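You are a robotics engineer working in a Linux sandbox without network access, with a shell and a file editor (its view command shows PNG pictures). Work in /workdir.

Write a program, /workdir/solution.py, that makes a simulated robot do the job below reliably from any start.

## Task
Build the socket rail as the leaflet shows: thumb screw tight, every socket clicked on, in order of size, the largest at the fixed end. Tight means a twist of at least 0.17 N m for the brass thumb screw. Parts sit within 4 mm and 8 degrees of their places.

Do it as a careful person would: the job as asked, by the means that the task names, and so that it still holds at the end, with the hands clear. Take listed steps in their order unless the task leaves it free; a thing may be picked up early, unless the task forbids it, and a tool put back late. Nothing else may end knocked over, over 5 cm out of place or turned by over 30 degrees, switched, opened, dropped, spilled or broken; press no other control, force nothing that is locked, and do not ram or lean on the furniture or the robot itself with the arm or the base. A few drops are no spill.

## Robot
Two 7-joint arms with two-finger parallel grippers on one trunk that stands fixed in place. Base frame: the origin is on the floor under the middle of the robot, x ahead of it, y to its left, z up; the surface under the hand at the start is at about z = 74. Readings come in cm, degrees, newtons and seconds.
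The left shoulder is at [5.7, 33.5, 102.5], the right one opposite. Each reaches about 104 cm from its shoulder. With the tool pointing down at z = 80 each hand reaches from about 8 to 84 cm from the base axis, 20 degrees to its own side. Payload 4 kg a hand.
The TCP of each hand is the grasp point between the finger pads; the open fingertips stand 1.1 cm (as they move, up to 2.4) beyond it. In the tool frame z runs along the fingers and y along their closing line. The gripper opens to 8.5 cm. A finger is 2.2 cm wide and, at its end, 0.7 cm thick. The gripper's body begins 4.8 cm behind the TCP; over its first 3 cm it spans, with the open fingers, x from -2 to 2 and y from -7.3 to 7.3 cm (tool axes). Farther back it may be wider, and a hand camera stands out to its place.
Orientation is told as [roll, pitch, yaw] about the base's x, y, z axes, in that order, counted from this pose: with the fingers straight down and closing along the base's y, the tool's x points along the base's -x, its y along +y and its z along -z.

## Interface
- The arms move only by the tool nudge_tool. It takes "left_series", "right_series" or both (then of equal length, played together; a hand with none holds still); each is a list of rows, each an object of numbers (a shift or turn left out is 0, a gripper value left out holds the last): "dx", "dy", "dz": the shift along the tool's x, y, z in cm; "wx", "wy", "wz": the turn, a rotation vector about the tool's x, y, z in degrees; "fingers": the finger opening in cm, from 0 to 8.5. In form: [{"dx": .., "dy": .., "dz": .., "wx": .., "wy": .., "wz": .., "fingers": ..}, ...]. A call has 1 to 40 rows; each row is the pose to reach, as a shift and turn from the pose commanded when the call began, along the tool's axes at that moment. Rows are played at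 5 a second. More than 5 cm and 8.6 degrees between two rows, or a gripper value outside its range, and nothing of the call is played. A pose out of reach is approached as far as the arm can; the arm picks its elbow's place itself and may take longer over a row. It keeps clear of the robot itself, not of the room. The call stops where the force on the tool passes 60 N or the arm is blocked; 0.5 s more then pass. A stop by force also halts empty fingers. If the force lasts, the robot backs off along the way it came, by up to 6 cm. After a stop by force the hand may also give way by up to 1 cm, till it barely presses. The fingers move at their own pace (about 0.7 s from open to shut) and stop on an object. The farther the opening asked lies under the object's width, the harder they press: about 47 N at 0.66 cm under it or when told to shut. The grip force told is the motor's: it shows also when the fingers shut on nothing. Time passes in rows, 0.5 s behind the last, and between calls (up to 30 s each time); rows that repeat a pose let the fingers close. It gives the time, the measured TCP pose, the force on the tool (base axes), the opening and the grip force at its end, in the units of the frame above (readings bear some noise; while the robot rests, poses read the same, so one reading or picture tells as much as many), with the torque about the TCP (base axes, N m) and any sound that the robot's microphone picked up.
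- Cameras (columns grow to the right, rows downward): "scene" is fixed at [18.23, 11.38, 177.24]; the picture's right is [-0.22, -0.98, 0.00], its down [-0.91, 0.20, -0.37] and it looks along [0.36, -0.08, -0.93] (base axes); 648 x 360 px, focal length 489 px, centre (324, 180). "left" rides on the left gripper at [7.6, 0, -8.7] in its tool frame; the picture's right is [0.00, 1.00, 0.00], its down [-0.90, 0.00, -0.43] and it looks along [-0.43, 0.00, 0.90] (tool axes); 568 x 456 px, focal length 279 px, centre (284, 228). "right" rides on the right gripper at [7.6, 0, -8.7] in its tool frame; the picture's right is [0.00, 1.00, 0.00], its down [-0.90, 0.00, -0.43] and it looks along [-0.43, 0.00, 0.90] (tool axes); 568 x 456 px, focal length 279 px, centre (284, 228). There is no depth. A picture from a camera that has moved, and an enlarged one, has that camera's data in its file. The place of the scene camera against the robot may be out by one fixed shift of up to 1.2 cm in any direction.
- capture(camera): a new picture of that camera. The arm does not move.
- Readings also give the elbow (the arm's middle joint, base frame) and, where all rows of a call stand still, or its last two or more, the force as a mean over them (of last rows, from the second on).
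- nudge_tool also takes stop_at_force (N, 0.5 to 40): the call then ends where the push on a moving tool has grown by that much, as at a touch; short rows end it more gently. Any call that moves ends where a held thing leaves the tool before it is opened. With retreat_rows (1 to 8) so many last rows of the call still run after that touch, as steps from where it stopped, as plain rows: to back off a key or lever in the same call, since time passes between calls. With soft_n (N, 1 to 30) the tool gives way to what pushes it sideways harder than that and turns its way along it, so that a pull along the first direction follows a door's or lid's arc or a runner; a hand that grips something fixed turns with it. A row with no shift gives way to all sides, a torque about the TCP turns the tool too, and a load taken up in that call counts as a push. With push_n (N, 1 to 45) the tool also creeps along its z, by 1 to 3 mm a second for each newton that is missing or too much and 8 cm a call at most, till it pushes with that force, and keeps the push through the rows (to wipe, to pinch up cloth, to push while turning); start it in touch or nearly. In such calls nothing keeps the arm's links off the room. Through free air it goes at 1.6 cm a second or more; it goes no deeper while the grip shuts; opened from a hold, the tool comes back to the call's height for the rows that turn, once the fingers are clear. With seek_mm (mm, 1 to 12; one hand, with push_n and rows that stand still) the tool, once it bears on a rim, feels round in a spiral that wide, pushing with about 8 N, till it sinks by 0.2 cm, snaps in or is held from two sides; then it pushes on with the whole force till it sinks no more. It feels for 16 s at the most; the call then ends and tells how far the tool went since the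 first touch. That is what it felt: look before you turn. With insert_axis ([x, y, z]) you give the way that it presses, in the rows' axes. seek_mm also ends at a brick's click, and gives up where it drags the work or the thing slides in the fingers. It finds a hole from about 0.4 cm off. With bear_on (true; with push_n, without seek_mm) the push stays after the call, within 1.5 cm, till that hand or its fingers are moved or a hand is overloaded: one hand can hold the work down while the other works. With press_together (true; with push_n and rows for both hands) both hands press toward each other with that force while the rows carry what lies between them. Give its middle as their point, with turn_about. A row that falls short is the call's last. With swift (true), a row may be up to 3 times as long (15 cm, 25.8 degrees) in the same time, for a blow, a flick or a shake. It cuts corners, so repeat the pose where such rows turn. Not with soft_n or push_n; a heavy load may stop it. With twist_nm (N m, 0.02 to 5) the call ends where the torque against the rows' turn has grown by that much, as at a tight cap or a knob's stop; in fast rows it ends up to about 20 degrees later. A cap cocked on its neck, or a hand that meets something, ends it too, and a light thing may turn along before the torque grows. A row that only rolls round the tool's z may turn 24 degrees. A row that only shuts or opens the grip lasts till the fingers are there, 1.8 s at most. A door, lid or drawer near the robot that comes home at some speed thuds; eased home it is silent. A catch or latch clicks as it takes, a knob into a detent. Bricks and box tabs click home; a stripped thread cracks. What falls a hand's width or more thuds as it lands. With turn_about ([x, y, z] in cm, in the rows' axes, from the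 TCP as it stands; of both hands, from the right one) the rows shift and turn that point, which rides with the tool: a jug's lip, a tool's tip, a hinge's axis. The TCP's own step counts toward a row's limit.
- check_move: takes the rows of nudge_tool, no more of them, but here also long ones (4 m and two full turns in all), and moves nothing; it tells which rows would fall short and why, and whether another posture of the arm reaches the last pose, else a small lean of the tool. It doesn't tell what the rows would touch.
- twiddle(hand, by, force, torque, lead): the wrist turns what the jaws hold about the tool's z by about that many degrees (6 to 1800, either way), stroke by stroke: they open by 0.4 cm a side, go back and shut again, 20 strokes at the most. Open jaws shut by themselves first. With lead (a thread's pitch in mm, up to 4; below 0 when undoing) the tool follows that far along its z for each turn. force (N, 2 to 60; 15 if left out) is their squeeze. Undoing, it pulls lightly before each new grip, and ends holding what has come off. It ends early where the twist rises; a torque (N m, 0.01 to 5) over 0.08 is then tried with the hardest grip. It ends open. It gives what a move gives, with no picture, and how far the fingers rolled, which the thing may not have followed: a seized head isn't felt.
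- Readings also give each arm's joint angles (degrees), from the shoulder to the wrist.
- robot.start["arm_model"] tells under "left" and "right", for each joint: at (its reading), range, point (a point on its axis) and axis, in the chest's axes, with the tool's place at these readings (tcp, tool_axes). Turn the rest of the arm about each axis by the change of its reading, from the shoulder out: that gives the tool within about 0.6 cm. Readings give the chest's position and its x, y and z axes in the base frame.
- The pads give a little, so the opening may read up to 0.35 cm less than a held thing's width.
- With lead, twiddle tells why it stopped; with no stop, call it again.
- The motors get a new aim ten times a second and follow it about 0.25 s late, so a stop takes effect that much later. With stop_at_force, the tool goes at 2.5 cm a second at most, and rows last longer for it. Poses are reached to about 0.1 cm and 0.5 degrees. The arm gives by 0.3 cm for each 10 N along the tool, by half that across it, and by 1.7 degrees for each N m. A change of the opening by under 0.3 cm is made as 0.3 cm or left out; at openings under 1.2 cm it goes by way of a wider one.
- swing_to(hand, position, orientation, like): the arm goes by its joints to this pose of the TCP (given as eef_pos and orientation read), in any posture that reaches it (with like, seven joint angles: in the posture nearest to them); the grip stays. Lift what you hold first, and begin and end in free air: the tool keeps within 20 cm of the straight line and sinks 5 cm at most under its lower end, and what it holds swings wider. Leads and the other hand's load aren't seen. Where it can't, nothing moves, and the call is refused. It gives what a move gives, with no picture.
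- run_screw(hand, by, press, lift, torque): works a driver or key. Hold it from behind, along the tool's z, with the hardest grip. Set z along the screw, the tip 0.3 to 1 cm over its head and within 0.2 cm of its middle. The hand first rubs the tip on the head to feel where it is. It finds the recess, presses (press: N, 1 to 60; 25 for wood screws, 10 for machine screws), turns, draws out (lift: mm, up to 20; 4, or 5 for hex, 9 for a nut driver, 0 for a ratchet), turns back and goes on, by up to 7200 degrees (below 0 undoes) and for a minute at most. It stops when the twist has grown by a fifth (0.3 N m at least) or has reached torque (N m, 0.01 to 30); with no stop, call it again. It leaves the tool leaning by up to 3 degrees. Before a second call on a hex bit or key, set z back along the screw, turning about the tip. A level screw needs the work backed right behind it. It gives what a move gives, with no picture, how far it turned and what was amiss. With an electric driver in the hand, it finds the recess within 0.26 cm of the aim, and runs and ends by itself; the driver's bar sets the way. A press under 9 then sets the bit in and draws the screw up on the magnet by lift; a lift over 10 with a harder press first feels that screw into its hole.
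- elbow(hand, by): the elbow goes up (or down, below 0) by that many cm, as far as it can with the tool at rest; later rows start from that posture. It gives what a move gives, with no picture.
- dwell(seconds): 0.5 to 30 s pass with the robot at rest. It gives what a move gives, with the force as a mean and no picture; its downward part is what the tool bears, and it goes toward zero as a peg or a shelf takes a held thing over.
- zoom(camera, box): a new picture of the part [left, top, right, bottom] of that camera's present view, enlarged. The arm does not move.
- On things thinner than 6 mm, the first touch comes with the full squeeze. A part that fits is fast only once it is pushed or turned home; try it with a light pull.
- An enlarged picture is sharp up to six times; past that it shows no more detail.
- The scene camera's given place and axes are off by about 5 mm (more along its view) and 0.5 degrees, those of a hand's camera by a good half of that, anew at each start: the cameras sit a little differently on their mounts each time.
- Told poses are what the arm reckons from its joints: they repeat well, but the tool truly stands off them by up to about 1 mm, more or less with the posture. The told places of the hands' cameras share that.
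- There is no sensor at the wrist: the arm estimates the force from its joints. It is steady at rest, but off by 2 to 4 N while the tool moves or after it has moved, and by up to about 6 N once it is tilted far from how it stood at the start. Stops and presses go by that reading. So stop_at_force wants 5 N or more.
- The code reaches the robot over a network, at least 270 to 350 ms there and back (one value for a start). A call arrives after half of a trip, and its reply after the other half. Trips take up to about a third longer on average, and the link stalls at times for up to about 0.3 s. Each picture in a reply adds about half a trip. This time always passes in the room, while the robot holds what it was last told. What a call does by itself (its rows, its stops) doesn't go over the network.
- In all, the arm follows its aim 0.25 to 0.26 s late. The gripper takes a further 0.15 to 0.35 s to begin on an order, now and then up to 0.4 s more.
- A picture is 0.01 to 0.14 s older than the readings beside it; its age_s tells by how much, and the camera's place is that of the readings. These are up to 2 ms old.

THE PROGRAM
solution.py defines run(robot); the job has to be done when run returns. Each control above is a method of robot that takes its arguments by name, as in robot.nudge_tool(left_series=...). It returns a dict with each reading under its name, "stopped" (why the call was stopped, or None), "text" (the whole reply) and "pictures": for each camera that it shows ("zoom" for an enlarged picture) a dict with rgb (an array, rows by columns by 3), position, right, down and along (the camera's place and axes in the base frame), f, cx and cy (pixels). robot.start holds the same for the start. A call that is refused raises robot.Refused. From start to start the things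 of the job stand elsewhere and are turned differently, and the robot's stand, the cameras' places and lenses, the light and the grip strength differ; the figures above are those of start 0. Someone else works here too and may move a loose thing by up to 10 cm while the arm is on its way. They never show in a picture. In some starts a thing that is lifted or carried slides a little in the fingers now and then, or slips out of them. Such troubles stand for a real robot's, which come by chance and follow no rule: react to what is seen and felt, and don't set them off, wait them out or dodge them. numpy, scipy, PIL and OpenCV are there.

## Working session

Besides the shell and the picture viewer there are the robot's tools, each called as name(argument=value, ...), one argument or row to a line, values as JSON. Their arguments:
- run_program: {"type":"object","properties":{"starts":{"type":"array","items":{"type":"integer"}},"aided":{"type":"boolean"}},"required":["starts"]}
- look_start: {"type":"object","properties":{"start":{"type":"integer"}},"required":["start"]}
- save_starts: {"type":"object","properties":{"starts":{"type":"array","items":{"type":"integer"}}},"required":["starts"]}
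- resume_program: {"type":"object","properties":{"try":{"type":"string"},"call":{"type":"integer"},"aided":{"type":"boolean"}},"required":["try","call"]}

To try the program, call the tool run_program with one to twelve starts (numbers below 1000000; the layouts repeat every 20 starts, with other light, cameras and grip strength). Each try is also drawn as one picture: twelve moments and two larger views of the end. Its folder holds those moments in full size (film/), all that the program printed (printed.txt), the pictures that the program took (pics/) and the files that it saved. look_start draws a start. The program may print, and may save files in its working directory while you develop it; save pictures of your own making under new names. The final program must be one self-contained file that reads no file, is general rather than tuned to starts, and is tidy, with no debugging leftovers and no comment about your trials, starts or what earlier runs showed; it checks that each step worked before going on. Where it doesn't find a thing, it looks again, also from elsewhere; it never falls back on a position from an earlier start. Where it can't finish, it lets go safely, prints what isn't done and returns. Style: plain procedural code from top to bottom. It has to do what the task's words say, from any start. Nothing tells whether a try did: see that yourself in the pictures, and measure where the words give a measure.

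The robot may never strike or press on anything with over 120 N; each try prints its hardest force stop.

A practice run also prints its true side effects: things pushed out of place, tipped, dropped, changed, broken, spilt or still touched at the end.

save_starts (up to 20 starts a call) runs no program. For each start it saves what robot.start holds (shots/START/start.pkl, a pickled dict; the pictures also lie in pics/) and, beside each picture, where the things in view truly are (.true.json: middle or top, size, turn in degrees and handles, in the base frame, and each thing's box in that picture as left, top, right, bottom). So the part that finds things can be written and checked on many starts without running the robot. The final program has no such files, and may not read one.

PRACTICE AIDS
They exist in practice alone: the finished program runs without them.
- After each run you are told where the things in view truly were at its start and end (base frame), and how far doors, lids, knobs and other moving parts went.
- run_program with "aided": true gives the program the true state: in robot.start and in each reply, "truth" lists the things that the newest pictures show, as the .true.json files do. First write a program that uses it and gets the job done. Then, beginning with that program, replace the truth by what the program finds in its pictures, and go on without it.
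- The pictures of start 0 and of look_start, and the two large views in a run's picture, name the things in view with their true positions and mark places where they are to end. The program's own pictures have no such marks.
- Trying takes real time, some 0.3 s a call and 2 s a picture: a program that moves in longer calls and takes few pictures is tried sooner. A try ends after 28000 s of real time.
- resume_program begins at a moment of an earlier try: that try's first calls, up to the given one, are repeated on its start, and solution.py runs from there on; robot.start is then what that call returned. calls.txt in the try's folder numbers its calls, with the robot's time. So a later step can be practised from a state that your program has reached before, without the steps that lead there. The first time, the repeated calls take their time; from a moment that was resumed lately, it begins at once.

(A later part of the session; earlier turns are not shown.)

```bash
cd /workdir && cat src/p09_plan.py src/p11_mount.py src/p12_run.py
```

```text
# ---------------------------------------------------------------- choosing grips
# A hold is a part in the tool's axes. A goal tells where and how tilted a part may be set down.

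HOVER, LEANS = 6.5, (-47, 68)
PAD_SPOTS = ((0, 1.3), (0, 0.9), (0.4, 0.9), (-0.4, 0.9), (0, 0.5), (0.3, 0.5), (-0.3, 0.5), (0.6, 0.5), (-0.6, 0.5))
ALL_ROUND = [turn(Z, a) @ Y for a in range(0, 180, 15)]


def grips_of(part):
    """Where a part can be pinched by its faces: spot and closing axis in its own axes, width, and a penalty."""
    grips = {'clip': [(1.85, Y, 1.24, 0), (1.85, X, 1.24, 0.3), (0.9, X, 3.8, 2), (1.0, Y, 2.8, 2)],
             'stop': [(1.85, Y, 2.4, 0), (1.85, X, 2.2, 0.3), (0.9, X, 2.7, 1.5), (1.0, Y, 2.8, 2)],
             'screw': ([(3.8, y, 2.44, 0) for y in ALL_ROUND] + [(1.4, y, 0.58, 2) for y in ALL_ROUND]
                       + [(2.2, Z, 4.4, 3)]),
             'socket': [(2.3, y, 2 * SOCKET_RADIUS * part['wide'], 0) for y in ALL_ROUND] + [(1.9, Z, 3.8, 3)]}
    return [(height * Z, *rest) for height, *rest in grips[part['kind']]]


def rough_grips(part):
    """Pinches of a part as a whole, from any side."""
    corners, centre = np.vstack(pieces_of(part)), middle(part)
    grips = []
    for axis in (turn(Z, a) @ turn(X, b) @ Y for a in range(0, 180, 15) for b in (-25, 0, 25)):
        low, high = np.sort((corners - centre) @ axis)[[0, -1]]
        spot = np.linalg.solve(stretched(part), centre + axis * (low + high) / 2 - part['p'])
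        grips.append((spot, axis @ part['Q'], high - low, high - low))
    return grips


def tool_for(hold, part):
    """The tool's pose at which what it holds has the part's pose."""
    Q = part['Q'] @ hold['Q'].T
    return part['p'] - Q @ hold['p'], Q


def way_out(Q):
    """The steepest direction in which the fingers can slide off a part."""
    y = Q[..., 1]
    return unit(Z - y * y[..., 2:])


def strain(Q, leans=LEANS):
    """How awkward the tool's attitude is near the bench."""
    lean, slope = np.degrees(np.arctan2(Q[2, 0], -Q[2, 2])), np.degrees(np.arcsin(np.clip(Q[2, 1], -1, 1)))
    if not leans[0] < lean < leans[1] or abs(slope) > 42:
        return np.inf
    return (lean / (60 if lean > 0 else 40)) ** 2 + (slope / 20) ** 2


def attitude_for(Q, tilt, now):
    """The easiest attitude of the tool that gives a part, held with the axes Q, a tilt; with None, the present one."""
    if tilt is None:
        return now
    if abs(Q[1, 2]) > 0.9:
        return pointing_down(0, 0 if tilt == 90 else 180)
    upright = np.degrees(np.arctan2(Q[0, 2], -Q[2, 2]))
    return min(pointing_down(0, upright + tilt), pointing_down(0, upright - tilt), key=strain)


@lru_cache
def gripper_points(opening):
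    """Points on the fingers, and on the rest of the hand."""
    pieces = gripper_pieces(opening)
    return surface_points(pieces[:3] + pieces[5:8], 0.45), surface_points(pieces[3:5] + pieces[8:] + WRIST_PIECES, 1.2)


def has_room(p, Q, openings, maps):
    """For each pose, whether fingers and hand clear the bench there and on the way out."""
    good = np.ones(len(p), bool)
    for rise, opening in [(0, w) for w in openings] + [(r, openings[-1]) for r in (1.5, 3)] + [(HOVER, 8.5)]:
        for points, heights, least in zip(gripper_points(opening), maps, (0.12, 0.5)):
            if good.any():
                at = p[good] + rise * way_out(Q[good])
                good[good] = clearance(heights, posed(points, at, Q[good])).min(1) > least
    return good


def clears_part(part, p, Q, width, opening):
    """Whether the fingers come to their place without touching the part."""
    points = [gripper_points(width + 0.3)[0] @ Q.T + p]
    points += [gripper_points(opening)[0] @ Q.T + p + rise * way_out(Q) for rise in (0, 0.7, 1.5, 2.5)]
    points = (np.vstack(points) - part['p']) @ np.linalg.inv(stretched(part)).T
    near = points[np.linalg.norm(points - 2 * Z, axis=1) < 3.5]
    return depth_in(part['shape']['planes'], near).max(initial=-1) < -0.08


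def hover_postures(hand, p, Q, heights):
    """The postures over the poses, and whether both pose and posture can be had."""
    q, good = reachable(hand, p + HOVER * way_out(Q), Q, heights)
    if good.any():
        lower, usable = inverse(hand, p[good], Q[good], q[good])
        good[good] = usable & (lower[:, 3] > 22) & (np.abs(lower[:, 5]) > 10) & (arm_room(hand, lower, heights) > 1)
    return q, good


def placement(hand, hold, goal, maps, q_from):
    """The tool's pose that sets the held part down at the goal, and the posture over it; None if there is none."""
    attitude = attitude_for(hold['Q'], goal['tilt'], forward(hand, q_from)[1][0])
    Q = turn(np.outer(goal['yaws'], Z)) @ attitude
    if 'along' in goal:
        Q = Q[np.abs(Q @ hold['Q'][:, 0] @ goal['along']) > 0.9]
    if strain(attitude, goal.get('leans', LEANS)) > 9 or not len(Q) or not len(goal['spots']):
        return None
    foot = Q @ middle(hold)
    foot[:, 2] = (Q @ np.vstack(pieces_of(hold)).T)[:, 2].min(1)
    for spot in goal['spots']:
        p = spot - foot
        good = has_room(p, Q, (hold['width'], hold['opening']), maps)
        if goal['tilt'] == 90 and good.any():
            again = np.array([pointing_down(heading(z), 60) for z in Q @ hold['Q'][:, 2]])
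            at = spot + 1.5 * Z - 1.2 * again[:, :, 2]
            good &= has_room(at, again, (4.5,), maps) & hover_postures(goal['next'], at, again, maps[1])[1]
        if good.any():
            q, usable = hover_postures(hand, p[good], Q[good], maps[1])
            if usable.any():
                best = (np.abs(q - q_from) @ [1, 1, 2, 1, 1, 1, 0.3] + 1e4 * ~usable).argmin()
                return p[good][best], Q[good][best], q[best]


def maps_without(part):
    return height_map(0.2, without=part), height_map(0.9, without=part)


def keeps_failing(part, axis):
    """Whether pinching the part along an axis of its own has failed twice where it now lies."""
    return sum(distance(place, middle(part)) < 1 and abs(closing @ part['Q'] @ axis) > 0.95
               for place, closing in world['misgrips']) > 1


def plan_grip(hand, part, goal):
    """The best hold by which the hand can take a part and set it down at the goal; None if there is none."""
    maps, roomy = maps_without(part), height_map(0.55, without=part)
    ways = []
    for spot, axis, width, penalty in goal.get('grips') or grips_of(part):
        if keeps_failing(part, axis):
            continue
        downward = np.cross(axis, np.cross(axis, Z + 1e-6 * X))
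        for z in turn(np.outer(range(0, 360, 15), axis)) @ downward:
            for Q in (part['Q'] @ frame(z, axis), part['Q'] @ frame(z, -axis)):
                if strain(Q) < 9:
                    there = strain(attitude_for(Q.T @ part['Q'], goal['tilt'], Q), goal.get('leans', LEANS))
                    if there < 9:
                        ways.append((penalty + there + strain(Q), placed(part, spot), Q, width))
    if not ways:
        return None
    axes = np.array([way[2] for way in ways])
    q, good = hover_postures(hand, np.array([way[1] for way in ways]) - 1.5 * axes[:, :, 2], axes, maps[1])
    options = []
    for k in np.flatnonzero(good):
        cost, centre, Q, width = ways[k]
        cost += abs(q[k, 6]) / 400 + abs(q[k, 2]) / 100
        for shift, depth in goal.get('pad spots', PAD_SPOTS):
            p = centre - Q @ [shift, 0, fingertip(width) - depth]
            for opening, penalty in ((width + 1.3, 0), (width + 0.6, 0.8)):
                cramped = clearance(roomy, gripper_points(opening)[0][::3] @ Q.T + p).min() < 0.12
                options.append((cost + penalty + 0.8 * abs(shift) - 0.7 * depth + 0.6 * cramped, k, p, opening))
    rejected = set()
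    for cost, k, p, opening in sorted(options, key=lambda option: option[0]):
        _, _, Q, width = ways[k]
        if k in rejected or not has_room(p[None], Q[None], (width, opening), maps)[0]:
            continue
        if clears_part(part, p, Q, width, opening):
            hold = dict(relative(part, p, Q), hand=hand, width=width, opening=opening, posture=q[k], cost=cost,
                        rough=goal['tilt'] is None)
            if placement(hand, hold, goal, maps, q[k]):
                return hold
            rejected.add(k)


def free_ground(hand, part, tilt):
    """The goal of setting a part down nearby, on level ground with nothing near that the hand reaches with ease."""
    heights = height_map(0, without=part)[::5, ::5]
    level = cv2.dilate(heights, disc(10)) - cv2.erode(heights, disc(6)) < 0.05
    rows, columns = np.nonzero(level)
    points = np.c_[columns / 2, rows / 2 - 100, heights[level]]
    reach = np.linalg.norm(points[:, :2] - world['arms'][hand]['point'][1, :2], axis=1)
    on_table = (points - world['rail']['p']) @ world['rail']['Q']
    points = points[((on_table > TABLE.min(0) + 18) & (on_table < TABLE.max(0) - 18))[:, :2].all(1)
                    & (points[:, 0] > 37) & (reach < 62) & (points[:, 2] < world['rail']['p'][2] + 0.1)]
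    spots = []
    while len(points) and len(spots) < 12:
        spots.append(points[np.linalg.norm(points - middle(part), axis=1).argmin()])
        points = points[np.linalg.norm(points - spots[-1], axis=1) > 7]
    return {'spots': spots, 'yaws': range(0, 360, 30), 'tilt': tilt, 'next': hand,
            'grips': rough_grips(part) if tilt is None else None}


# ---------------------------------------------------------------- the steps of the leaflet

def in_rail_axes(part):
    return relative(part, world['rail']['p'], world['rail']['Q'])


def on_track(part):
    """Whether a clip or the stop stands lengthwise on the loading block or in the slot."""
    local = in_rail_axes(part)
    x, y, z = local['p']
    return (part['kind'] in ('clip', 'stop') and -5.5 < x < RAIL_LENGTH and abs(y) < 0.7 and abs(z - RAIL_FLOOR) < 0.3
            and tilt_of(part) < 6 and abs(local['Q'][0, 0]) > 0.94)


def clear_rail(spared):
    """Takes whatever lies loose on the rail or on its loading block away."""
    for part in list(world['parts']):
        x, y, _ = np.vstack(pieces_of(in_rail_axes(part))).T
        if part['kind'] != 'lump' and not spared(part) and ((-7 < x) & (x < RAIL_LENGTH + 2) & (abs(y) < 2.3)).any():
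            if any(part is other for other in world['parts']):
                make_handy(part, hand_for(part['p']))


def confirm(hand, part):
    """Enters a loose part as mounted if it shows where the map has it."""
    set_fingers(hand, 8.5)
    seen = refit(hand, part)
    if not seen or distance(seen['p'], part['p']) > 0.3:
        raise Setback(f'the {part["name"]} does not show at its place')
    forget(part)
    world['mounted'].append(seen)


def slide(hand, part, x, overrun):
    """Slides a part that is on the track to the place x along the rail."""
    rail = world['rail']
    along = rail['Q'][:, 0]
    width = 1.24 if part['kind'] == 'clip' else 2.4
    Q = pointing_down(heading(along) + 180 * (hand == 'right'))
    part.update(shape=SHAPES[part['kind'] + ' top'], Q=frame(Z, part['Q'][:, 1] * np.sign(part['Q'][:, 0] @ along)))
    p, Q = part['p'] + (1.35 + fingertip(width)) * Z, part['Q'] @ rail['Q'].T @ Q
    q, good = hover_postures(hand, p[None], Q[None], height_map(0.9))
    if not good[0]:
        raise Setback(f'the {hand} hand does not reach the {part["name"]}')
    hold = grasp(part, dict(relative(part, p, Q), hand=hand, width=width, opening=width + 1.3, posture=q[0]))
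    level = carried(hold, *tool(hand))['p'][2] - rail['p'][2]
    start = in_rail_axes(part)['p'][0]
    for station in [start] + [s for s in (2.5, 12, 22) if start < s < x - 2] + [x + overrun]:
        p, Q = tool_for(hold, dict(part, p=placed(rail, [station, 0, level]), Q=rail['Q']))
        if nudge(hand, p, Q, stop_at_force=15)['stopped']:
            break
    reached = in_rail_axes(carried(hold, *tool(hand)))['p'][0]
    if not overrun and abs(reached - x) < 0.4:
        settle(hand, p, Q)
    part.update(p=placed(rail, [reached, 0, RAIL_FLOOR]), Q=rail['Q'])
    world['place'] = middle(part)
    let_go(hand, width + 1.0)
    if abs(reached - x) > 0.3:
        raise Setback(f'the {part["name"]} stuck {x - reached:.1f} cm before its place')


def mount_runner(name):
    """Sets a clip or the stop on the loading block and slides it to its place."""
    rail = world['rail']
    along = rail['Q'][:, 0]
    clear_rail(lambda part: part['name'] == name and on_track(part))
    if not any(map(on_track, loose(name))):
        goal = {'spots': [placed(rail, [-3.1, 0, RAIL_FLOOR])], 'tilt': 0, 'along': along,
                'yaws': heading(along) + np.arange(0, 360, 90)}
        fetch(name, 'right', goal)
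        set_down(goal)
    part = max(filter(on_track, loose(name)), key=lambda part: part['p'] @ along)
    place = RAIL_LENGTH - CLIP_LENGTH * (len(world['mounted']) + 0.5) if name == 'clip' else THREAD_AT
    shoulder = world['arms']['right']['point'][1]
    farthest = max(x for x in range(35) if distance(placed(rail, x * X)[:2], shoulder[:2]) < 68)
    hand = 'right' if place < farthest else 'left'
    if hand == 'left' and in_rail_axes(part)['p'][0] < farthest - 6:
        slide('right', part, farthest - 3, 0)
    slide(hand, part, place, 0.25 * (name == 'clip'))
    confirm(hand, part)


def mount_screw(name):
    """Drops the thumb screw through the stop into the thread, and turns it tight."""
    hand, stop = 'right', world['mounted'][-1]
    floor = stop['p']

    def in_stop(part):
        return part['name'] == name and distance(part['p'], floor) < 0.8 and tilt_of(part) < 12

    clear_rail(in_stop)
    if not any(map(in_stop, loose(name))):
        goal = {'spots': [floor], 'tilt': 0, 'yaws': range(0, 360, 15), 'leans': (-47, 5)}
        fetch(name, hand, goal)
        p, Q = carry_to(goal)
        screw = carried(world['held'], p, Q)
        world['place'] = middle(screw)
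        refit_held(hand)
        axis = carried(world['held'], *tool(hand))['Q'][:, 2]
        upright = turn(unit(np.cross(axis, Z)), angle(axis, Z)) @ tool(hand)[1]
        p = floor + (HEIGHTS['stop'] + 0.3) * Z - upright @ world['held']['p']
        nudge(hand, p + Z, upright, stop_at_force=10)
        settle(hand, p, upright)
        play(hand, np.zeros((3, 6)), push_n=8, seek_mm=4, insert_axis=(-Z @ upright).tolist())
        screw = carried(world['held'], *tool(hand))
        if not in_stop(screw):
            raise Setback('the screw did not go into the stop')
        world['parts'].insert(0, dict(screw, p=floor, Q=np.eye(3)))
        let_go(hand, 4.0)
    screw = next(filter(in_stop, loose(name)))
    Q = pointing_down(heading(world['rail']['Q'][:, 0]) + 180)
    p = screw['p'] + (3.25 + fingertip(2.44)) * Z
    q, good = hover_postures(hand, p[None], Q[None], height_map(0.9))
    if not good[0]:
        raise Setback('the hand does not reach the screw')
    grasp(screw, dict(relative(screw, p, Q), hand=hand, width=2.44, opening=3.8, posture=q[0]))
    tight = 0
    for _ in range(6):
        reply = command('twiddle', hand=hand, by=900, force=20, torque=0.3, lead=1)
        tight = tight + 1 if 'torque asked for' in reply['text'] else 0
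        if tight == 2:
            break
    let_go(hand, 4.0)
    if tight < 2:
        raise Setback('the screw does not come tight')
    screw.update(p=floor - THREAD_DEPTH * Z, Q=np.eye(3))
    confirm(hand, screw)


def set_on_stud(hand, index, yaw):
    """Lowers the held socket on its stud, turns it until the square drops in, and lets it go."""
    for force in (8, 12, 16):
        clip = world['mounted'][index]
        Q = pointing_down(yaw)
        over = placed(clip, (PLATE_TOP + 5) * Z) - Q @ world['held']['p']
        go(hand, over - 3.0 * Q[:, 0], Q)
        in_the_way = world['mounted'][10:] + [carried(world['held'], *tool(hand))]
        clip = world['mounted'][index] = refit(hand, clip, in_the_way) or clip
        seat = placed(clip, PLATE_TOP * Z)
        nudge(hand, over + 5 * world['rail']['Q'][:, 1], Q)
        refit_held(hand)
        hold = world['held']
        if angle(hold['Q'][:, 2], -Z) > 12:
            raise Setback(f'the {hold["name"]} has turned in the fingers')
        socket = dict(hold, p=seat + 1.7 * Z, Q=frame(Z, pointing_down(yaw - 40) @ hold['Q'][:, 1]))
        p, Q = tool_for(hold, socket)
        nudge(hand, p + 3.3 * Z, Q)
        nudge(hand, p, Q, stop_at_force=10)
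        settle(hand, p, Q)
        world['clicked'] = False
        nudge(hand, p - 1.2 * Z, Q, step=0.3, stop_at_force=6)
        first = None
        for degrees in [0] + [6] * 16:
            twist(hand, force, degrees, hold['p'])
            height = tool(hand)[0][2] - p[2] + 1.7
            first = height if first is None else first
            if height < max(0.8, min(first, 1.9) - 0.22):
                twist(hand, 8, degrees / 4, hold['p'])
                socket = carried(hold, *tool(hand))
                world['parts'].insert(0, dict(socket, p=np.r_[socket['p'][:2], seat[2]], Q=np.eye(3)))
                nudge(hand, tool(hand)[0] + 0.25 * Z)
                return let_go(hand, hold['width'] + 0.6, 3.5)
        nudge(hand, tool(hand)[0] + 4 * Z)
    raise Setback(f'the {world["held"]["name"]} does not drop over its stud')


def press_rim(hand, socket, yaw):
    """Presses a socket that stands on its stud down with the fingertips, harder and harder till it clicks."""
    opening = 2 * SOCKET_RADIUS * socket['wide'] - 1.15
    top, Q = socket['p'] + (HEIGHTS['socket'] + fingertip(opening)) * Z, pointing_down(yaw)
    set_fingers(hand, opening)
    nudge(hand, top + 1.7 * Z, Q, stop_at_force=10)
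    settle(hand, top + 1.7 * Z, Q)
    nudge(hand, top, Q, step=0.3, stop_at_force=8)
    for force, wiggle in [(force, 0.15) for force in range(10, 50, 5)] + [(45, 0.25), (45, 0.35)]:
        if world['clicked'] or tool(hand)[0][2] < top[2] - 0.6:
            break
        press(hand, force, wiggle)
    nudge(hand, top + 6 * Z, Q)


def mount_socket(name):
    """Sets a socket on its stud and presses it down until it clicks."""
    index = len(world['mounted']) - 10
    seat = placed(world['mounted'][index], PLATE_TOP * Z)
    hand = 'left' if seat[1] > -6 else 'right'
    yaw = heading(world['rail']['Q'][:, 0]) + 180 * (hand == 'right')

    def on_stud(part):
        return part['name'] == name and distance(part['p'], seat) < 0.9 and tilt_of(part) < 8

    clear_rail(on_stud)
    socket = loose(name)[0]
    if world['clicked'] and on_stud(socket):
        forget(socket)
        return world['mounted'].append(socket)
    fetch(name, hand, {'spots': [seat], 'tilt': 0, 'yaws': [yaw], 'leans': (-5, 5), 'pad spots': [(0, 0.5)],
                       'grips': [(2.9 * Z, y, SOCKET_WIDTHS[index], 0) for y in ALL_ROUND]})
    world['place'] = seat + 2 * Z
    set_on_stud(hand, index, yaw)
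    socket = loose(name)[0]
    press_rim(hand, socket, yaw)
    if not world['clicked']:
        raise Setback(f'the {name} did not click home')
    confirm(hand, socket)


# ---------------------------------------------------------------- the job

def make_safe():
    """Sets down what is held and draws the working hand up from the bench."""
    if world['held']:
        hand = world['held']['hand']
        try:
            nudge(hand, tool(hand)[0] + 4 * Z, stop_at_force=20)
            part = carried(world['held'], *tool(hand))
            set_down(free_ground(hand, part, 0 if tilt_of(part) < 45 and part['kind'] != 'screw' else 90))
        except Setback:
            if world['held']:
                nudge(hand, tool(hand)[0] - 15 * Z, stop_at_force=9)
            world['held'] = None
    for hand in HANDS:
        if tool(hand)[0][2] < BOARD_HEIGHT + 9:
            let_go(hand, reading(hand, 'grip_width') + 0.8)


def attempt(name):
    """Tries a step of the leaflet until it is done or keeps failing; tells whether it is done."""
    mount = {'clip': mount_runner, 'stop': mount_runner, 'screw': mount_screw}.get(name, mount_socket)
    world.update(refused=[], misgrips=[], clicked=False)
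    setbacks = []
    while len(setbacks) < 12 and max(Counter(setbacks).values(), default=0) < 5:
        try:
            if setbacks:
                make_safe()
                look_at(world['place'])
            if setbacks or all(part['name'] != name for part in world['parts']):
                take_stock()
            mount(name)
            return True
        except (Setback, ValueError) as setback:
            setbacks.append(str(setback))
            print(f'{name}: {setback}')
    return False


def run(robot):
    world.clear()
    world.update(robot=robot, reading=robot.start, rail=None, parts=[], mounted=[], held=None, refused=[],
                 clicked=False, arms={hand: make_arm(robot.start, hand) for hand in HANDS},
                 pads={hand: {'p': np.zeros(3), 'Q': np.eye(3)} for hand in HANDS})
    world['parked'] = {hand: reading(hand, 'joint angles') for hand in HANDS}
    try:
        for hand in HANDS:
            make_way_for(hand)
            calibrate_camera(hand)
        locate_rail()
        world['place'] = world['rail']['p']
        for name in STEPS:
            if not attempt(name):
                break
        make_safe()
        for hand in HANDS:
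            make_way_for(hand)
    except (Setback, ValueError) as setback:
        print(setback)
    left = STEPS[len(world['mounted']):]
    print('Not mounted: ' + ', '.join(left) if left else 'The socket rail is built.')
```

```bash
cd /workdir && cat src/p07_move.py src/p08_look.py
```

```text
# ---------------------------------------------------------------- getting about

def height_map(margin, with_loose=True, without=None):
    """The height of the bench and of all that stands on it, each thing widened by margin."""
    if world['rail'] is None:
        return np.full((2000, 1400), BOARD_HEIGHT + 5, np.float32)
    pieces = on_bench(BOARD, LOADING_BLOCK, END_CAP, HOLDER, SIDE_WALL, *PROFILE, *NEST, *LEAFLET)
    for part in world['mounted'] + (world['parts'] if with_loose else []):
        if part is not without:
            pieces += pieces_of(part)
    heights = np.full((2000, 1400), world['rail']['p'][2] - BOARD_THICKNESS, np.float32)
    for piece in sorted(pieces, key=lambda piece: piece[:, 2].max()):
        outline = cv2.convexHull(np.int32((piece[:, :2] + [0, 100]) * 80))
        cv2.fillConvexPoly(heights, outline, piece[:, 2].max(), shift=3)
        cv2.polylines(heights, [outline], True, piece[:, 2].max(), max(1, int(20 * margin)), shift=3)
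    return heights


def clearance(heights, points):
    """How far points lie above a height map."""
    column = np.clip(points[..., 0] * 10 + 0.5, 0, 1399).astype(int)
    row = np.clip(points[..., 1] * 10 + 1000.5, 0, 1999).astype(int)
    return points[..., 2] - heights[row, column]


def surface_points(pieces, spacing):
    """Points all over six-sided pieces."""
    points = []
    for piece in pieces:
        steps = [np.linspace(0, 1, 2 + int(np.linalg.norm(piece[k] - piece[0]) / spacing)) for k in (4, 2, 1)]
        shares = block(*steps)
        shares = shares[(shares % 1 == 0).any(1)]
        weights = np.abs(1 - block((0, 1), (0, 1), (0, 1))[:, None] - shares).prod(2)
        points.append(weights.T @ piece)
    return np.vstack(points)


def posed(points, p, Q):
    """Points of the tool at each of several poses."""
    return points @ Q.transpose(0, 2, 1) + p[:, None]


def arm_room(hand, q, heights):
    """For each posture, the least room of wrist, forearm and elbow over the bench and from the robot itself."""
    p, _, places, _ = forward(hand, q)
    share = np.linspace(0, 1, 5)[:, None]
    wrist, elbow = places[:, None, 5], places[:, None, 3]
    links = np.concatenate([wrist + share * (elbow - wrist), wrist + 0.4 * (p[:, None] - wrist)], 1)
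    shell = 5.5 * np.vstack([ring(1, 0, 8), -Z])
    room = clearance(heights, links[:, :, None] + shell).min((1, 2))
    other = HANDS[hand == 'left']
    far_p, _, far, _ = forward(other, world['parked'][other])
    far = np.vstack([far[0, 5] + share * (far[0, 3] - far[0, 5]), far[0, 5] + share * (far_p - far[0, 5])])
    links = np.concatenate([links, p[:, None]], 1)
    apart = np.linalg.norm(links[:, :, None] - far, axis=3).min((1, 2)) - 20
    from_trunk = np.linalg.norm(np.maximum(np.abs(links[..., :2]) - [0, 20], 0), axis=2)
    from_trunk = (from_trunk - np.interp(links[..., 2], (106, 116), (29, 22)))[:, [0, 5, 6]].min(1)
    return np.where(np.minimum(apart, from_trunk) > 0, room, -100)


def reachable(hand, p, Q, heights):
    """For each pose the most natural posture with room for the arm, and whether there is one."""
    q, good = np.zeros((len(p), 7)), np.zeros(len(p), bool)
    for swivel in (0, 20, -25, 40):
        todo = np.flatnonzero(~good)
        if len(todo):
            q[todo], usable = postures(hand, p[todo], Q[todo], swivel)
            for refused in world['refused']:
                usable &= np.abs(q[todo] - refused)[:, :6].max(1) > 12
            good[todo] = usable & (arm_room(hand, q[todo], heights) > 1)
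    return q, good


def hand_points(hand):
    """Points all over the hand and what it may hold, in the tool's axes."""
    points = surface_points(gripper_pieces(reading(hand, 'grip_width')) + WRIST_PIECES, 1.5)
    return np.vstack([points] + (pieces_of(world['held']) if world['held'] else []))


def can_swing(hand, q_from, q_to, points, heights):
    """Whether the joints' direct way keeps the tool near the straight line, and hand and arm clear."""
    widest = np.abs(q_to - q_from).max()
    q = np.linspace(q_from, q_to, 3 + int(widest / 4))
    p, Q = forward(hand, q)[:2]
    off = p - np.linspace(p[0], p[-1], len(p))
    return (widest < 120 and np.abs(off).max() < 12
            and -2.5 < off[:, 2].min() and off[:, 2].max() < (3 if world['held'] else 12)
            and clearance(heights, posed(points, p, Q)).min() > 1.0 and arm_room(hand, q, heights).min() > -1)


def travel(hand, p, Q, q):
    """Takes the tool to a pose and posture along a low path that clears everything."""
    heights, points = np.maximum(height_map(2.0), BOARD_HEIGHT + 2.8), hand_points(hand)
    start, q_start = tool(hand)[0], reading(hand, 'joint angles')
    count = 3 + int(max(distance(p, start) / 2, np.abs(q - q_start).max() / 6))
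    share = np.linspace(0, 1, count)[:, None]
    seeds = q_start + share * (q - q_start)
    line = start + share * (p - start)
    home = unit(np.array([45, SIDE[hand] * 15, 95]) - line) * np.sin(np.pi * share) ** 0.5
    routes = []
    for path in [line + pull * home for pull in (0, 6, 14, 24)] + [forward(hand, seeds)[0]]:
        (joints, usable), lift = inverse(hand, path, None, seeds), 0
        for _ in range(3):
            lack = 2.0 - clearance(heights, posed(points, *forward(hand, joints)[:2])).min(1)
            lift = lift + ndimage.maximum_filter1d(np.maximum(lack, 0), 3)
            joints, usable = inverse(hand, path + lift[:, None] * Z, None, joints)
        if usable[1:-1].all() and (arm_room(hand, joints, heights)[1:-1] > -1).all():
            routes.append((lift.max() + 2 * len(routes), joints, lift))
    if not routes:
        world['refused'].append(q)
        raise Setback(f'the {hand} arm has no clear way')
    _, joints, lift = min(routes, key=lambda route: route[0])
    stations = [(*[v[0] for v in forward(hand, j)[:2]], j) for j in joints]
    for k, (end, axes, posture) in ((0, (*tool(hand), q_start)), (-1, (p, Q, q))):
        over, usable = inverse(hand, (end + lift[k] * Z)[None], axes[None], posture[None])
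        if usable[0] and np.abs(over[0] - posture).max() < 25:
            stations[k] = end + lift[k] * Z, axes, over[0]
    stations = [station for station in stations if abs(station[2][5]) > 10] + [(p, Q, q)]
    k = -1
    while k < len(stations) - 1:
        now = reading(hand, 'joint angles')
        farthest_first = range(len(stations) - 1, k + 1, -1)
        k = next((j for j in farthest_first if can_swing(hand, now, stations[j][2], points, heights)), k + 1)
        if k == len(stations) - 1 or np.abs(stations[k][2] - now).max() > 0.5:
            swing(hand, *stations[k])


def go(hand, p, Q):
    q, good = reachable(hand, p[None], Q[None], height_map(2.0))
    if not good[0]:
        raise Setback(f'the {hand} arm cannot reach {p.round(1)}')
    travel(hand, p, Q, q[0])


def make_way_for(hand):
    """Parks the other arm at its own side."""
    other = HANDS[hand == 'left']
    spot = np.array([27.0, SIDE[other] * 36, 102])
    if np.linalg.norm(tool(other)[0] - spot) > 1:
        go(other, spot, pointing_down(SIDE[other] * 135))
        world['parked'][other] = reading(other, 'joint angles')


def vantage_points(hand, place, count, away=24.0):
    """Poses and postures from which the hand's camera sees a place from well different sides."""
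    aim = unit(MOUNT_AXES[2] - 0.12 * MOUNT_AXES[1])
    rays = np.array([turn(Z, a) @ turn(Y, b) @ -Z for a in range(0, 360, 30) for b in (12, 26, 40)])
    upright = np.array([pointing_down(yaw) for yaw in range(0, 360, 30)])
    rays, upright = np.repeat(rays, len(upright), 0), np.tile(upright, (len(rays), 1, 1))
    lean = np.cross(upright @ aim, rays)
    lean = unit(lean) * np.degrees(np.arccos(np.clip((upright @ aim * rays).sum(1, keepdims=True), -1, 1)))
    Q = turn(lean) @ upright
    p = place - away * rays - Q @ MOUNT
    heights = height_map(2.0)
    good = (np.linalg.norm(lean, axis=1) < 42) & (clearance(heights, posed(hand_points(hand), p, Q)).min(1) > 3)
    good &= clearance(heights, place - rays[:, None] * np.arange(9, away, 2)[:, None]).min(1) > 0
    p, Q, rays = p[good], Q[good], rays[good]
    q, good = reachable(hand, p, Q, heights)
    p, Q, q, rays = p[good], Q[good], q[good], rays[good]
    chosen, last = [], reading(hand, 'joint angles')
    while len(q) and len(chosen) < count:
        spread = np.degrees(np.arccos(np.clip(rays @ rays[chosen].T, -1, 1))).min(1, initial=42)
        chosen.append((spread - 0.06 * np.abs(q - last).max(1) + 25 * (rays[:, 2] < -0.8) * (not chosen)).argmax())
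        last = q[chosen[-1]]
    return [(p[k], Q[k], q[k]) for k in chosen]


# ---------------------------------------------------------------- looking

def calibrate_camera(hand):
    set_fingers(hand, 8.5)
    for x, y, yaw in ((30, 22, 45), (33, 14, 90), (32, 28, 135)):
        go(hand, np.array([x, SIDE[hand] * y, BOARD_HEIGHT + 15]), pointing_down(SIDE[hand] * yaw))
        p, Q = tool(hand)
        pads = calibrate([close_view(hand, p + Q @ [0, side * 4.6, -0.5], 2.4) for side in (1, -1)])
        if pads['match'] > 0.65:
            world['pads'][hand] = pads
            return
    raise Setback(f'the {hand} camera does not show its fingers clearly')


def survey_views(stations):
    views = []
    for hand in HANDS:
        make_way_for(hand)
        set_fingers(hand, 8.5)
        for x, y, yaw in stations:
            go(hand, np.array([x, SIDE[hand] * y, BOARD_HEIGHT + 31]), pointing_down(SIDE[hand] * yaw))
            views.append(wide_view(hand))
    return views


NEAR_STATIONS = ((48, 30, 90), (62, 30, 90), (62, 8, 90), (46, 8, 90))
FAR_STATIONS = ((30, 12, 90), (38, 30, 180), (50, 5, 180), (55, 12, 30), (58, 33, 30))


def look_from_around(hand, place, radius, count=3):
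    make_way_for(hand)
    set_fingers(hand, 8.5)
    views = []
    for p, Q, q in vantage_points(hand, place, count):
        travel(hand, p, Q, q)
        views.append(close_view(hand, place, radius))
    return views


def hand_for(place):
    return 'left' if place[1] > 0 else 'right'


def still_there(part, views):
    """Whether the views show a part where the map has it."""
    in_front = [[piece for other in world['mounted'] for piece in pieces_of(other)
                 if distance(middle(other), view['eye']) < distance(middle(part), view['eye'])] for view in views]
    views = [dict(view, clear=view['clear'] * ~silhouette(view, pieces, 0.1)) for view, pieces in zip(views, in_front)]
    seen = fit(views, dict(part, colour=None), NARROWING[2:], held=(0.01, 0.01, 0.01, 1e3, 1e3, 1e3, 1e4), slack=0.01)
    dark_there = part['kind'] == 'socket' and np.mean([covered(view, part) for view in views]) > 0.75
    return seen['match'] > 0.55 or dark_there


def look_at(place):
    """Brings the map up to date around a place."""
    views = look_from_around(hand_for(place), place, 8)
    found = [part if part['kind'] == 'lump' else sharpen(part) for part in find_parts(views, place, 7, True)]
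    found = [part for part in found if distance(middle(part)[:2], place[:2]) < (4.5 if part['kind'] == 'lump' else 6)]
    kept = []
    for old in world['parts']:
        if not any(alike(old, new) and 'lump' != new['kind'] for new in found):
            if distance(middle(old)[:2], place[:2]) > 4.5 or (old['kind'] != 'lump' and still_there(old, views)):
                kept.append(old)
    world['parts'] = [new for new in found if not any(alike(old, new) for old in kept)] + kept


def alike(a, b):
    """Whether two entries of the map stand for the same thing."""
    rough = 'lump' in (a['kind'], b['kind'])
    return a['colour'] == b['colour'] and distance(middle(a)[:2], middle(b)[:2]) < (2.6 if rough else 1.5)


def survey(views):
    """Maps the whole bench roughly; what is known closely stays if it still shows."""
    lumps = find_parts(views, placed(world['rail'], [14, -5, 0]), 65, False)
    known = [part for part in world['parts'] if part['kind'] != 'lump' and any(alike(part, lump) for lump in lumps)]
    world['parts'] = known + [lump for lump in lumps if not any(alike(part, lump) for part in known)]


def missing():
    return Counter(STEPS) - Counter(part['name'] for part in world['parts'] + world['mounted'])


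def take_stock():
    """Looks at one lump after the other, then all over the bench, until every part is known."""
    for stations in (None, NEAR_STATIONS, FAR_STATIONS + NEAR_STATIONS):
        if stations:
            views = survey_views(stations)
            if stations is not NEAR_STATIONS:
                world['parts'] = []
            survey(views)
        place, tried = np.array([60, -60, 0]), []
        while missing():
            lumps = [part for part in world['parts'] if part['kind'] == 'lump'
                     and sum(distance(part['p'], other) < 3 for other in tried) < 2]
            if not lumps:
                break
            place = min(lumps, key=lambda lump: distance(lump['p'], place) + 100 * (lump['volume'] < 5))['p']
            tried.append(place)
            look_at(place)
        else:
            world['parts'] = [part for part in world['parts'] if part['kind'] != 'lump']
            return


def locate_rail():
    """Finds the rail and the lumps in wide pictures, then measures the rail's two ends closely."""
    for stations in (NEAR_STATIONS, FAR_STATIONS + NEAR_STATIONS):
        views = survey_views(stations)
        world['rail'] = find_rail(views)
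        if world['rail']:
            break
    else:
        raise Setback('the rail is not to be seen')
    survey(views)
    ends = placed(world['rail'], [[RAIL_LENGTH - 1, 0, 1], [0, 0, 1]])
    views = look_from_around('left', ends[0], 5, 2) + look_from_around('right', ends[1], 5, 3)
    world['rail'] = fit(views, world['rail'], [0.3, 0.25, 0.2, 0.15, 0.1, 0.08, 0.06], held=LEVEL, slack=0.03)


def refit(hand, part, hidden_by=()):
    """A part as one close picture shows it, given that it rests where it was thought to; None if it doesn't."""
    view = close_view(hand, middle(part), 4)
    view['clear'] *= ~silhouette(view, [piece for other in hidden_by for piece in pieces_of(other)], 0.1)
    held = (0.01, 0.01, 0.3, 1e3, 1e3, 0.01 if part['kind'] != 'socket' else 1e3, 1e4)
    ways = [(None, 0.45)] if part['kind'] == 'screw' else [(part['colour'], 0.45), (None, 0.55)]
    if part['kind'] == 'socket' and covered(view, part) > 0.6:
        ways.append((None, 0.3))
    for colour, least in ways:
        seen = fit([view], dict(part, colour=colour), NARROWING, held=held, slack=0.001)
        if seen['match'] > least and distance(middle(seen), middle(part)) < 0.6:
            return dict(seen, colour=part['colour'])


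def refit_held(hand):
    """Measures anew how the held part sits in the fingers."""
    held = world['held']
    view = close_view(hand, middle(carried(held, *tool(hand))), 3.5)
    p, Q = view['tool']
    border_map(view, held['colour'])
    view = dict(view, eye=(view['eye'] - p) @ Q, axes=view['axes'] @ Q)
    shifted, turned = (0.002, 1, 0.002, 10, 10, 10, 1e4), (0.002, 1, 0.002, 1, 0.002, 1, 1e4)
    colour = None if held['kind'] == 'screw' else held['colour']
    tries = []
    for degrees in (0, -7, 7, -15, 15, -26, 26):
        swung = carried(relative(held, middle(held), np.eye(3)), middle(held), turn(Y, degrees))
        for start in (swung, fit([view], swung, [1.0, 0.7, 0.5, 0.4, 0.3, 0.2], True, shifted, 0.001)):
            for freedom in (shifted, turned):
                seen = fit([view], dict(start, colour=colour), NARROWING[1:], held=freedom, slack=0.001)
                tries.append((seen['match'] - 0.04 * (angle(seen['Q'][:, 2], held['Q'][:, 2]) > 0.5), seen))
    match, seen = max(tries, key=lambda t: t[0])
    if match < 0.45:
        raise Setback(f'the {held["name"]} does not sit in the fingers as it should')
    world['held'] = dict(seen, colour=held['colour'])
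```

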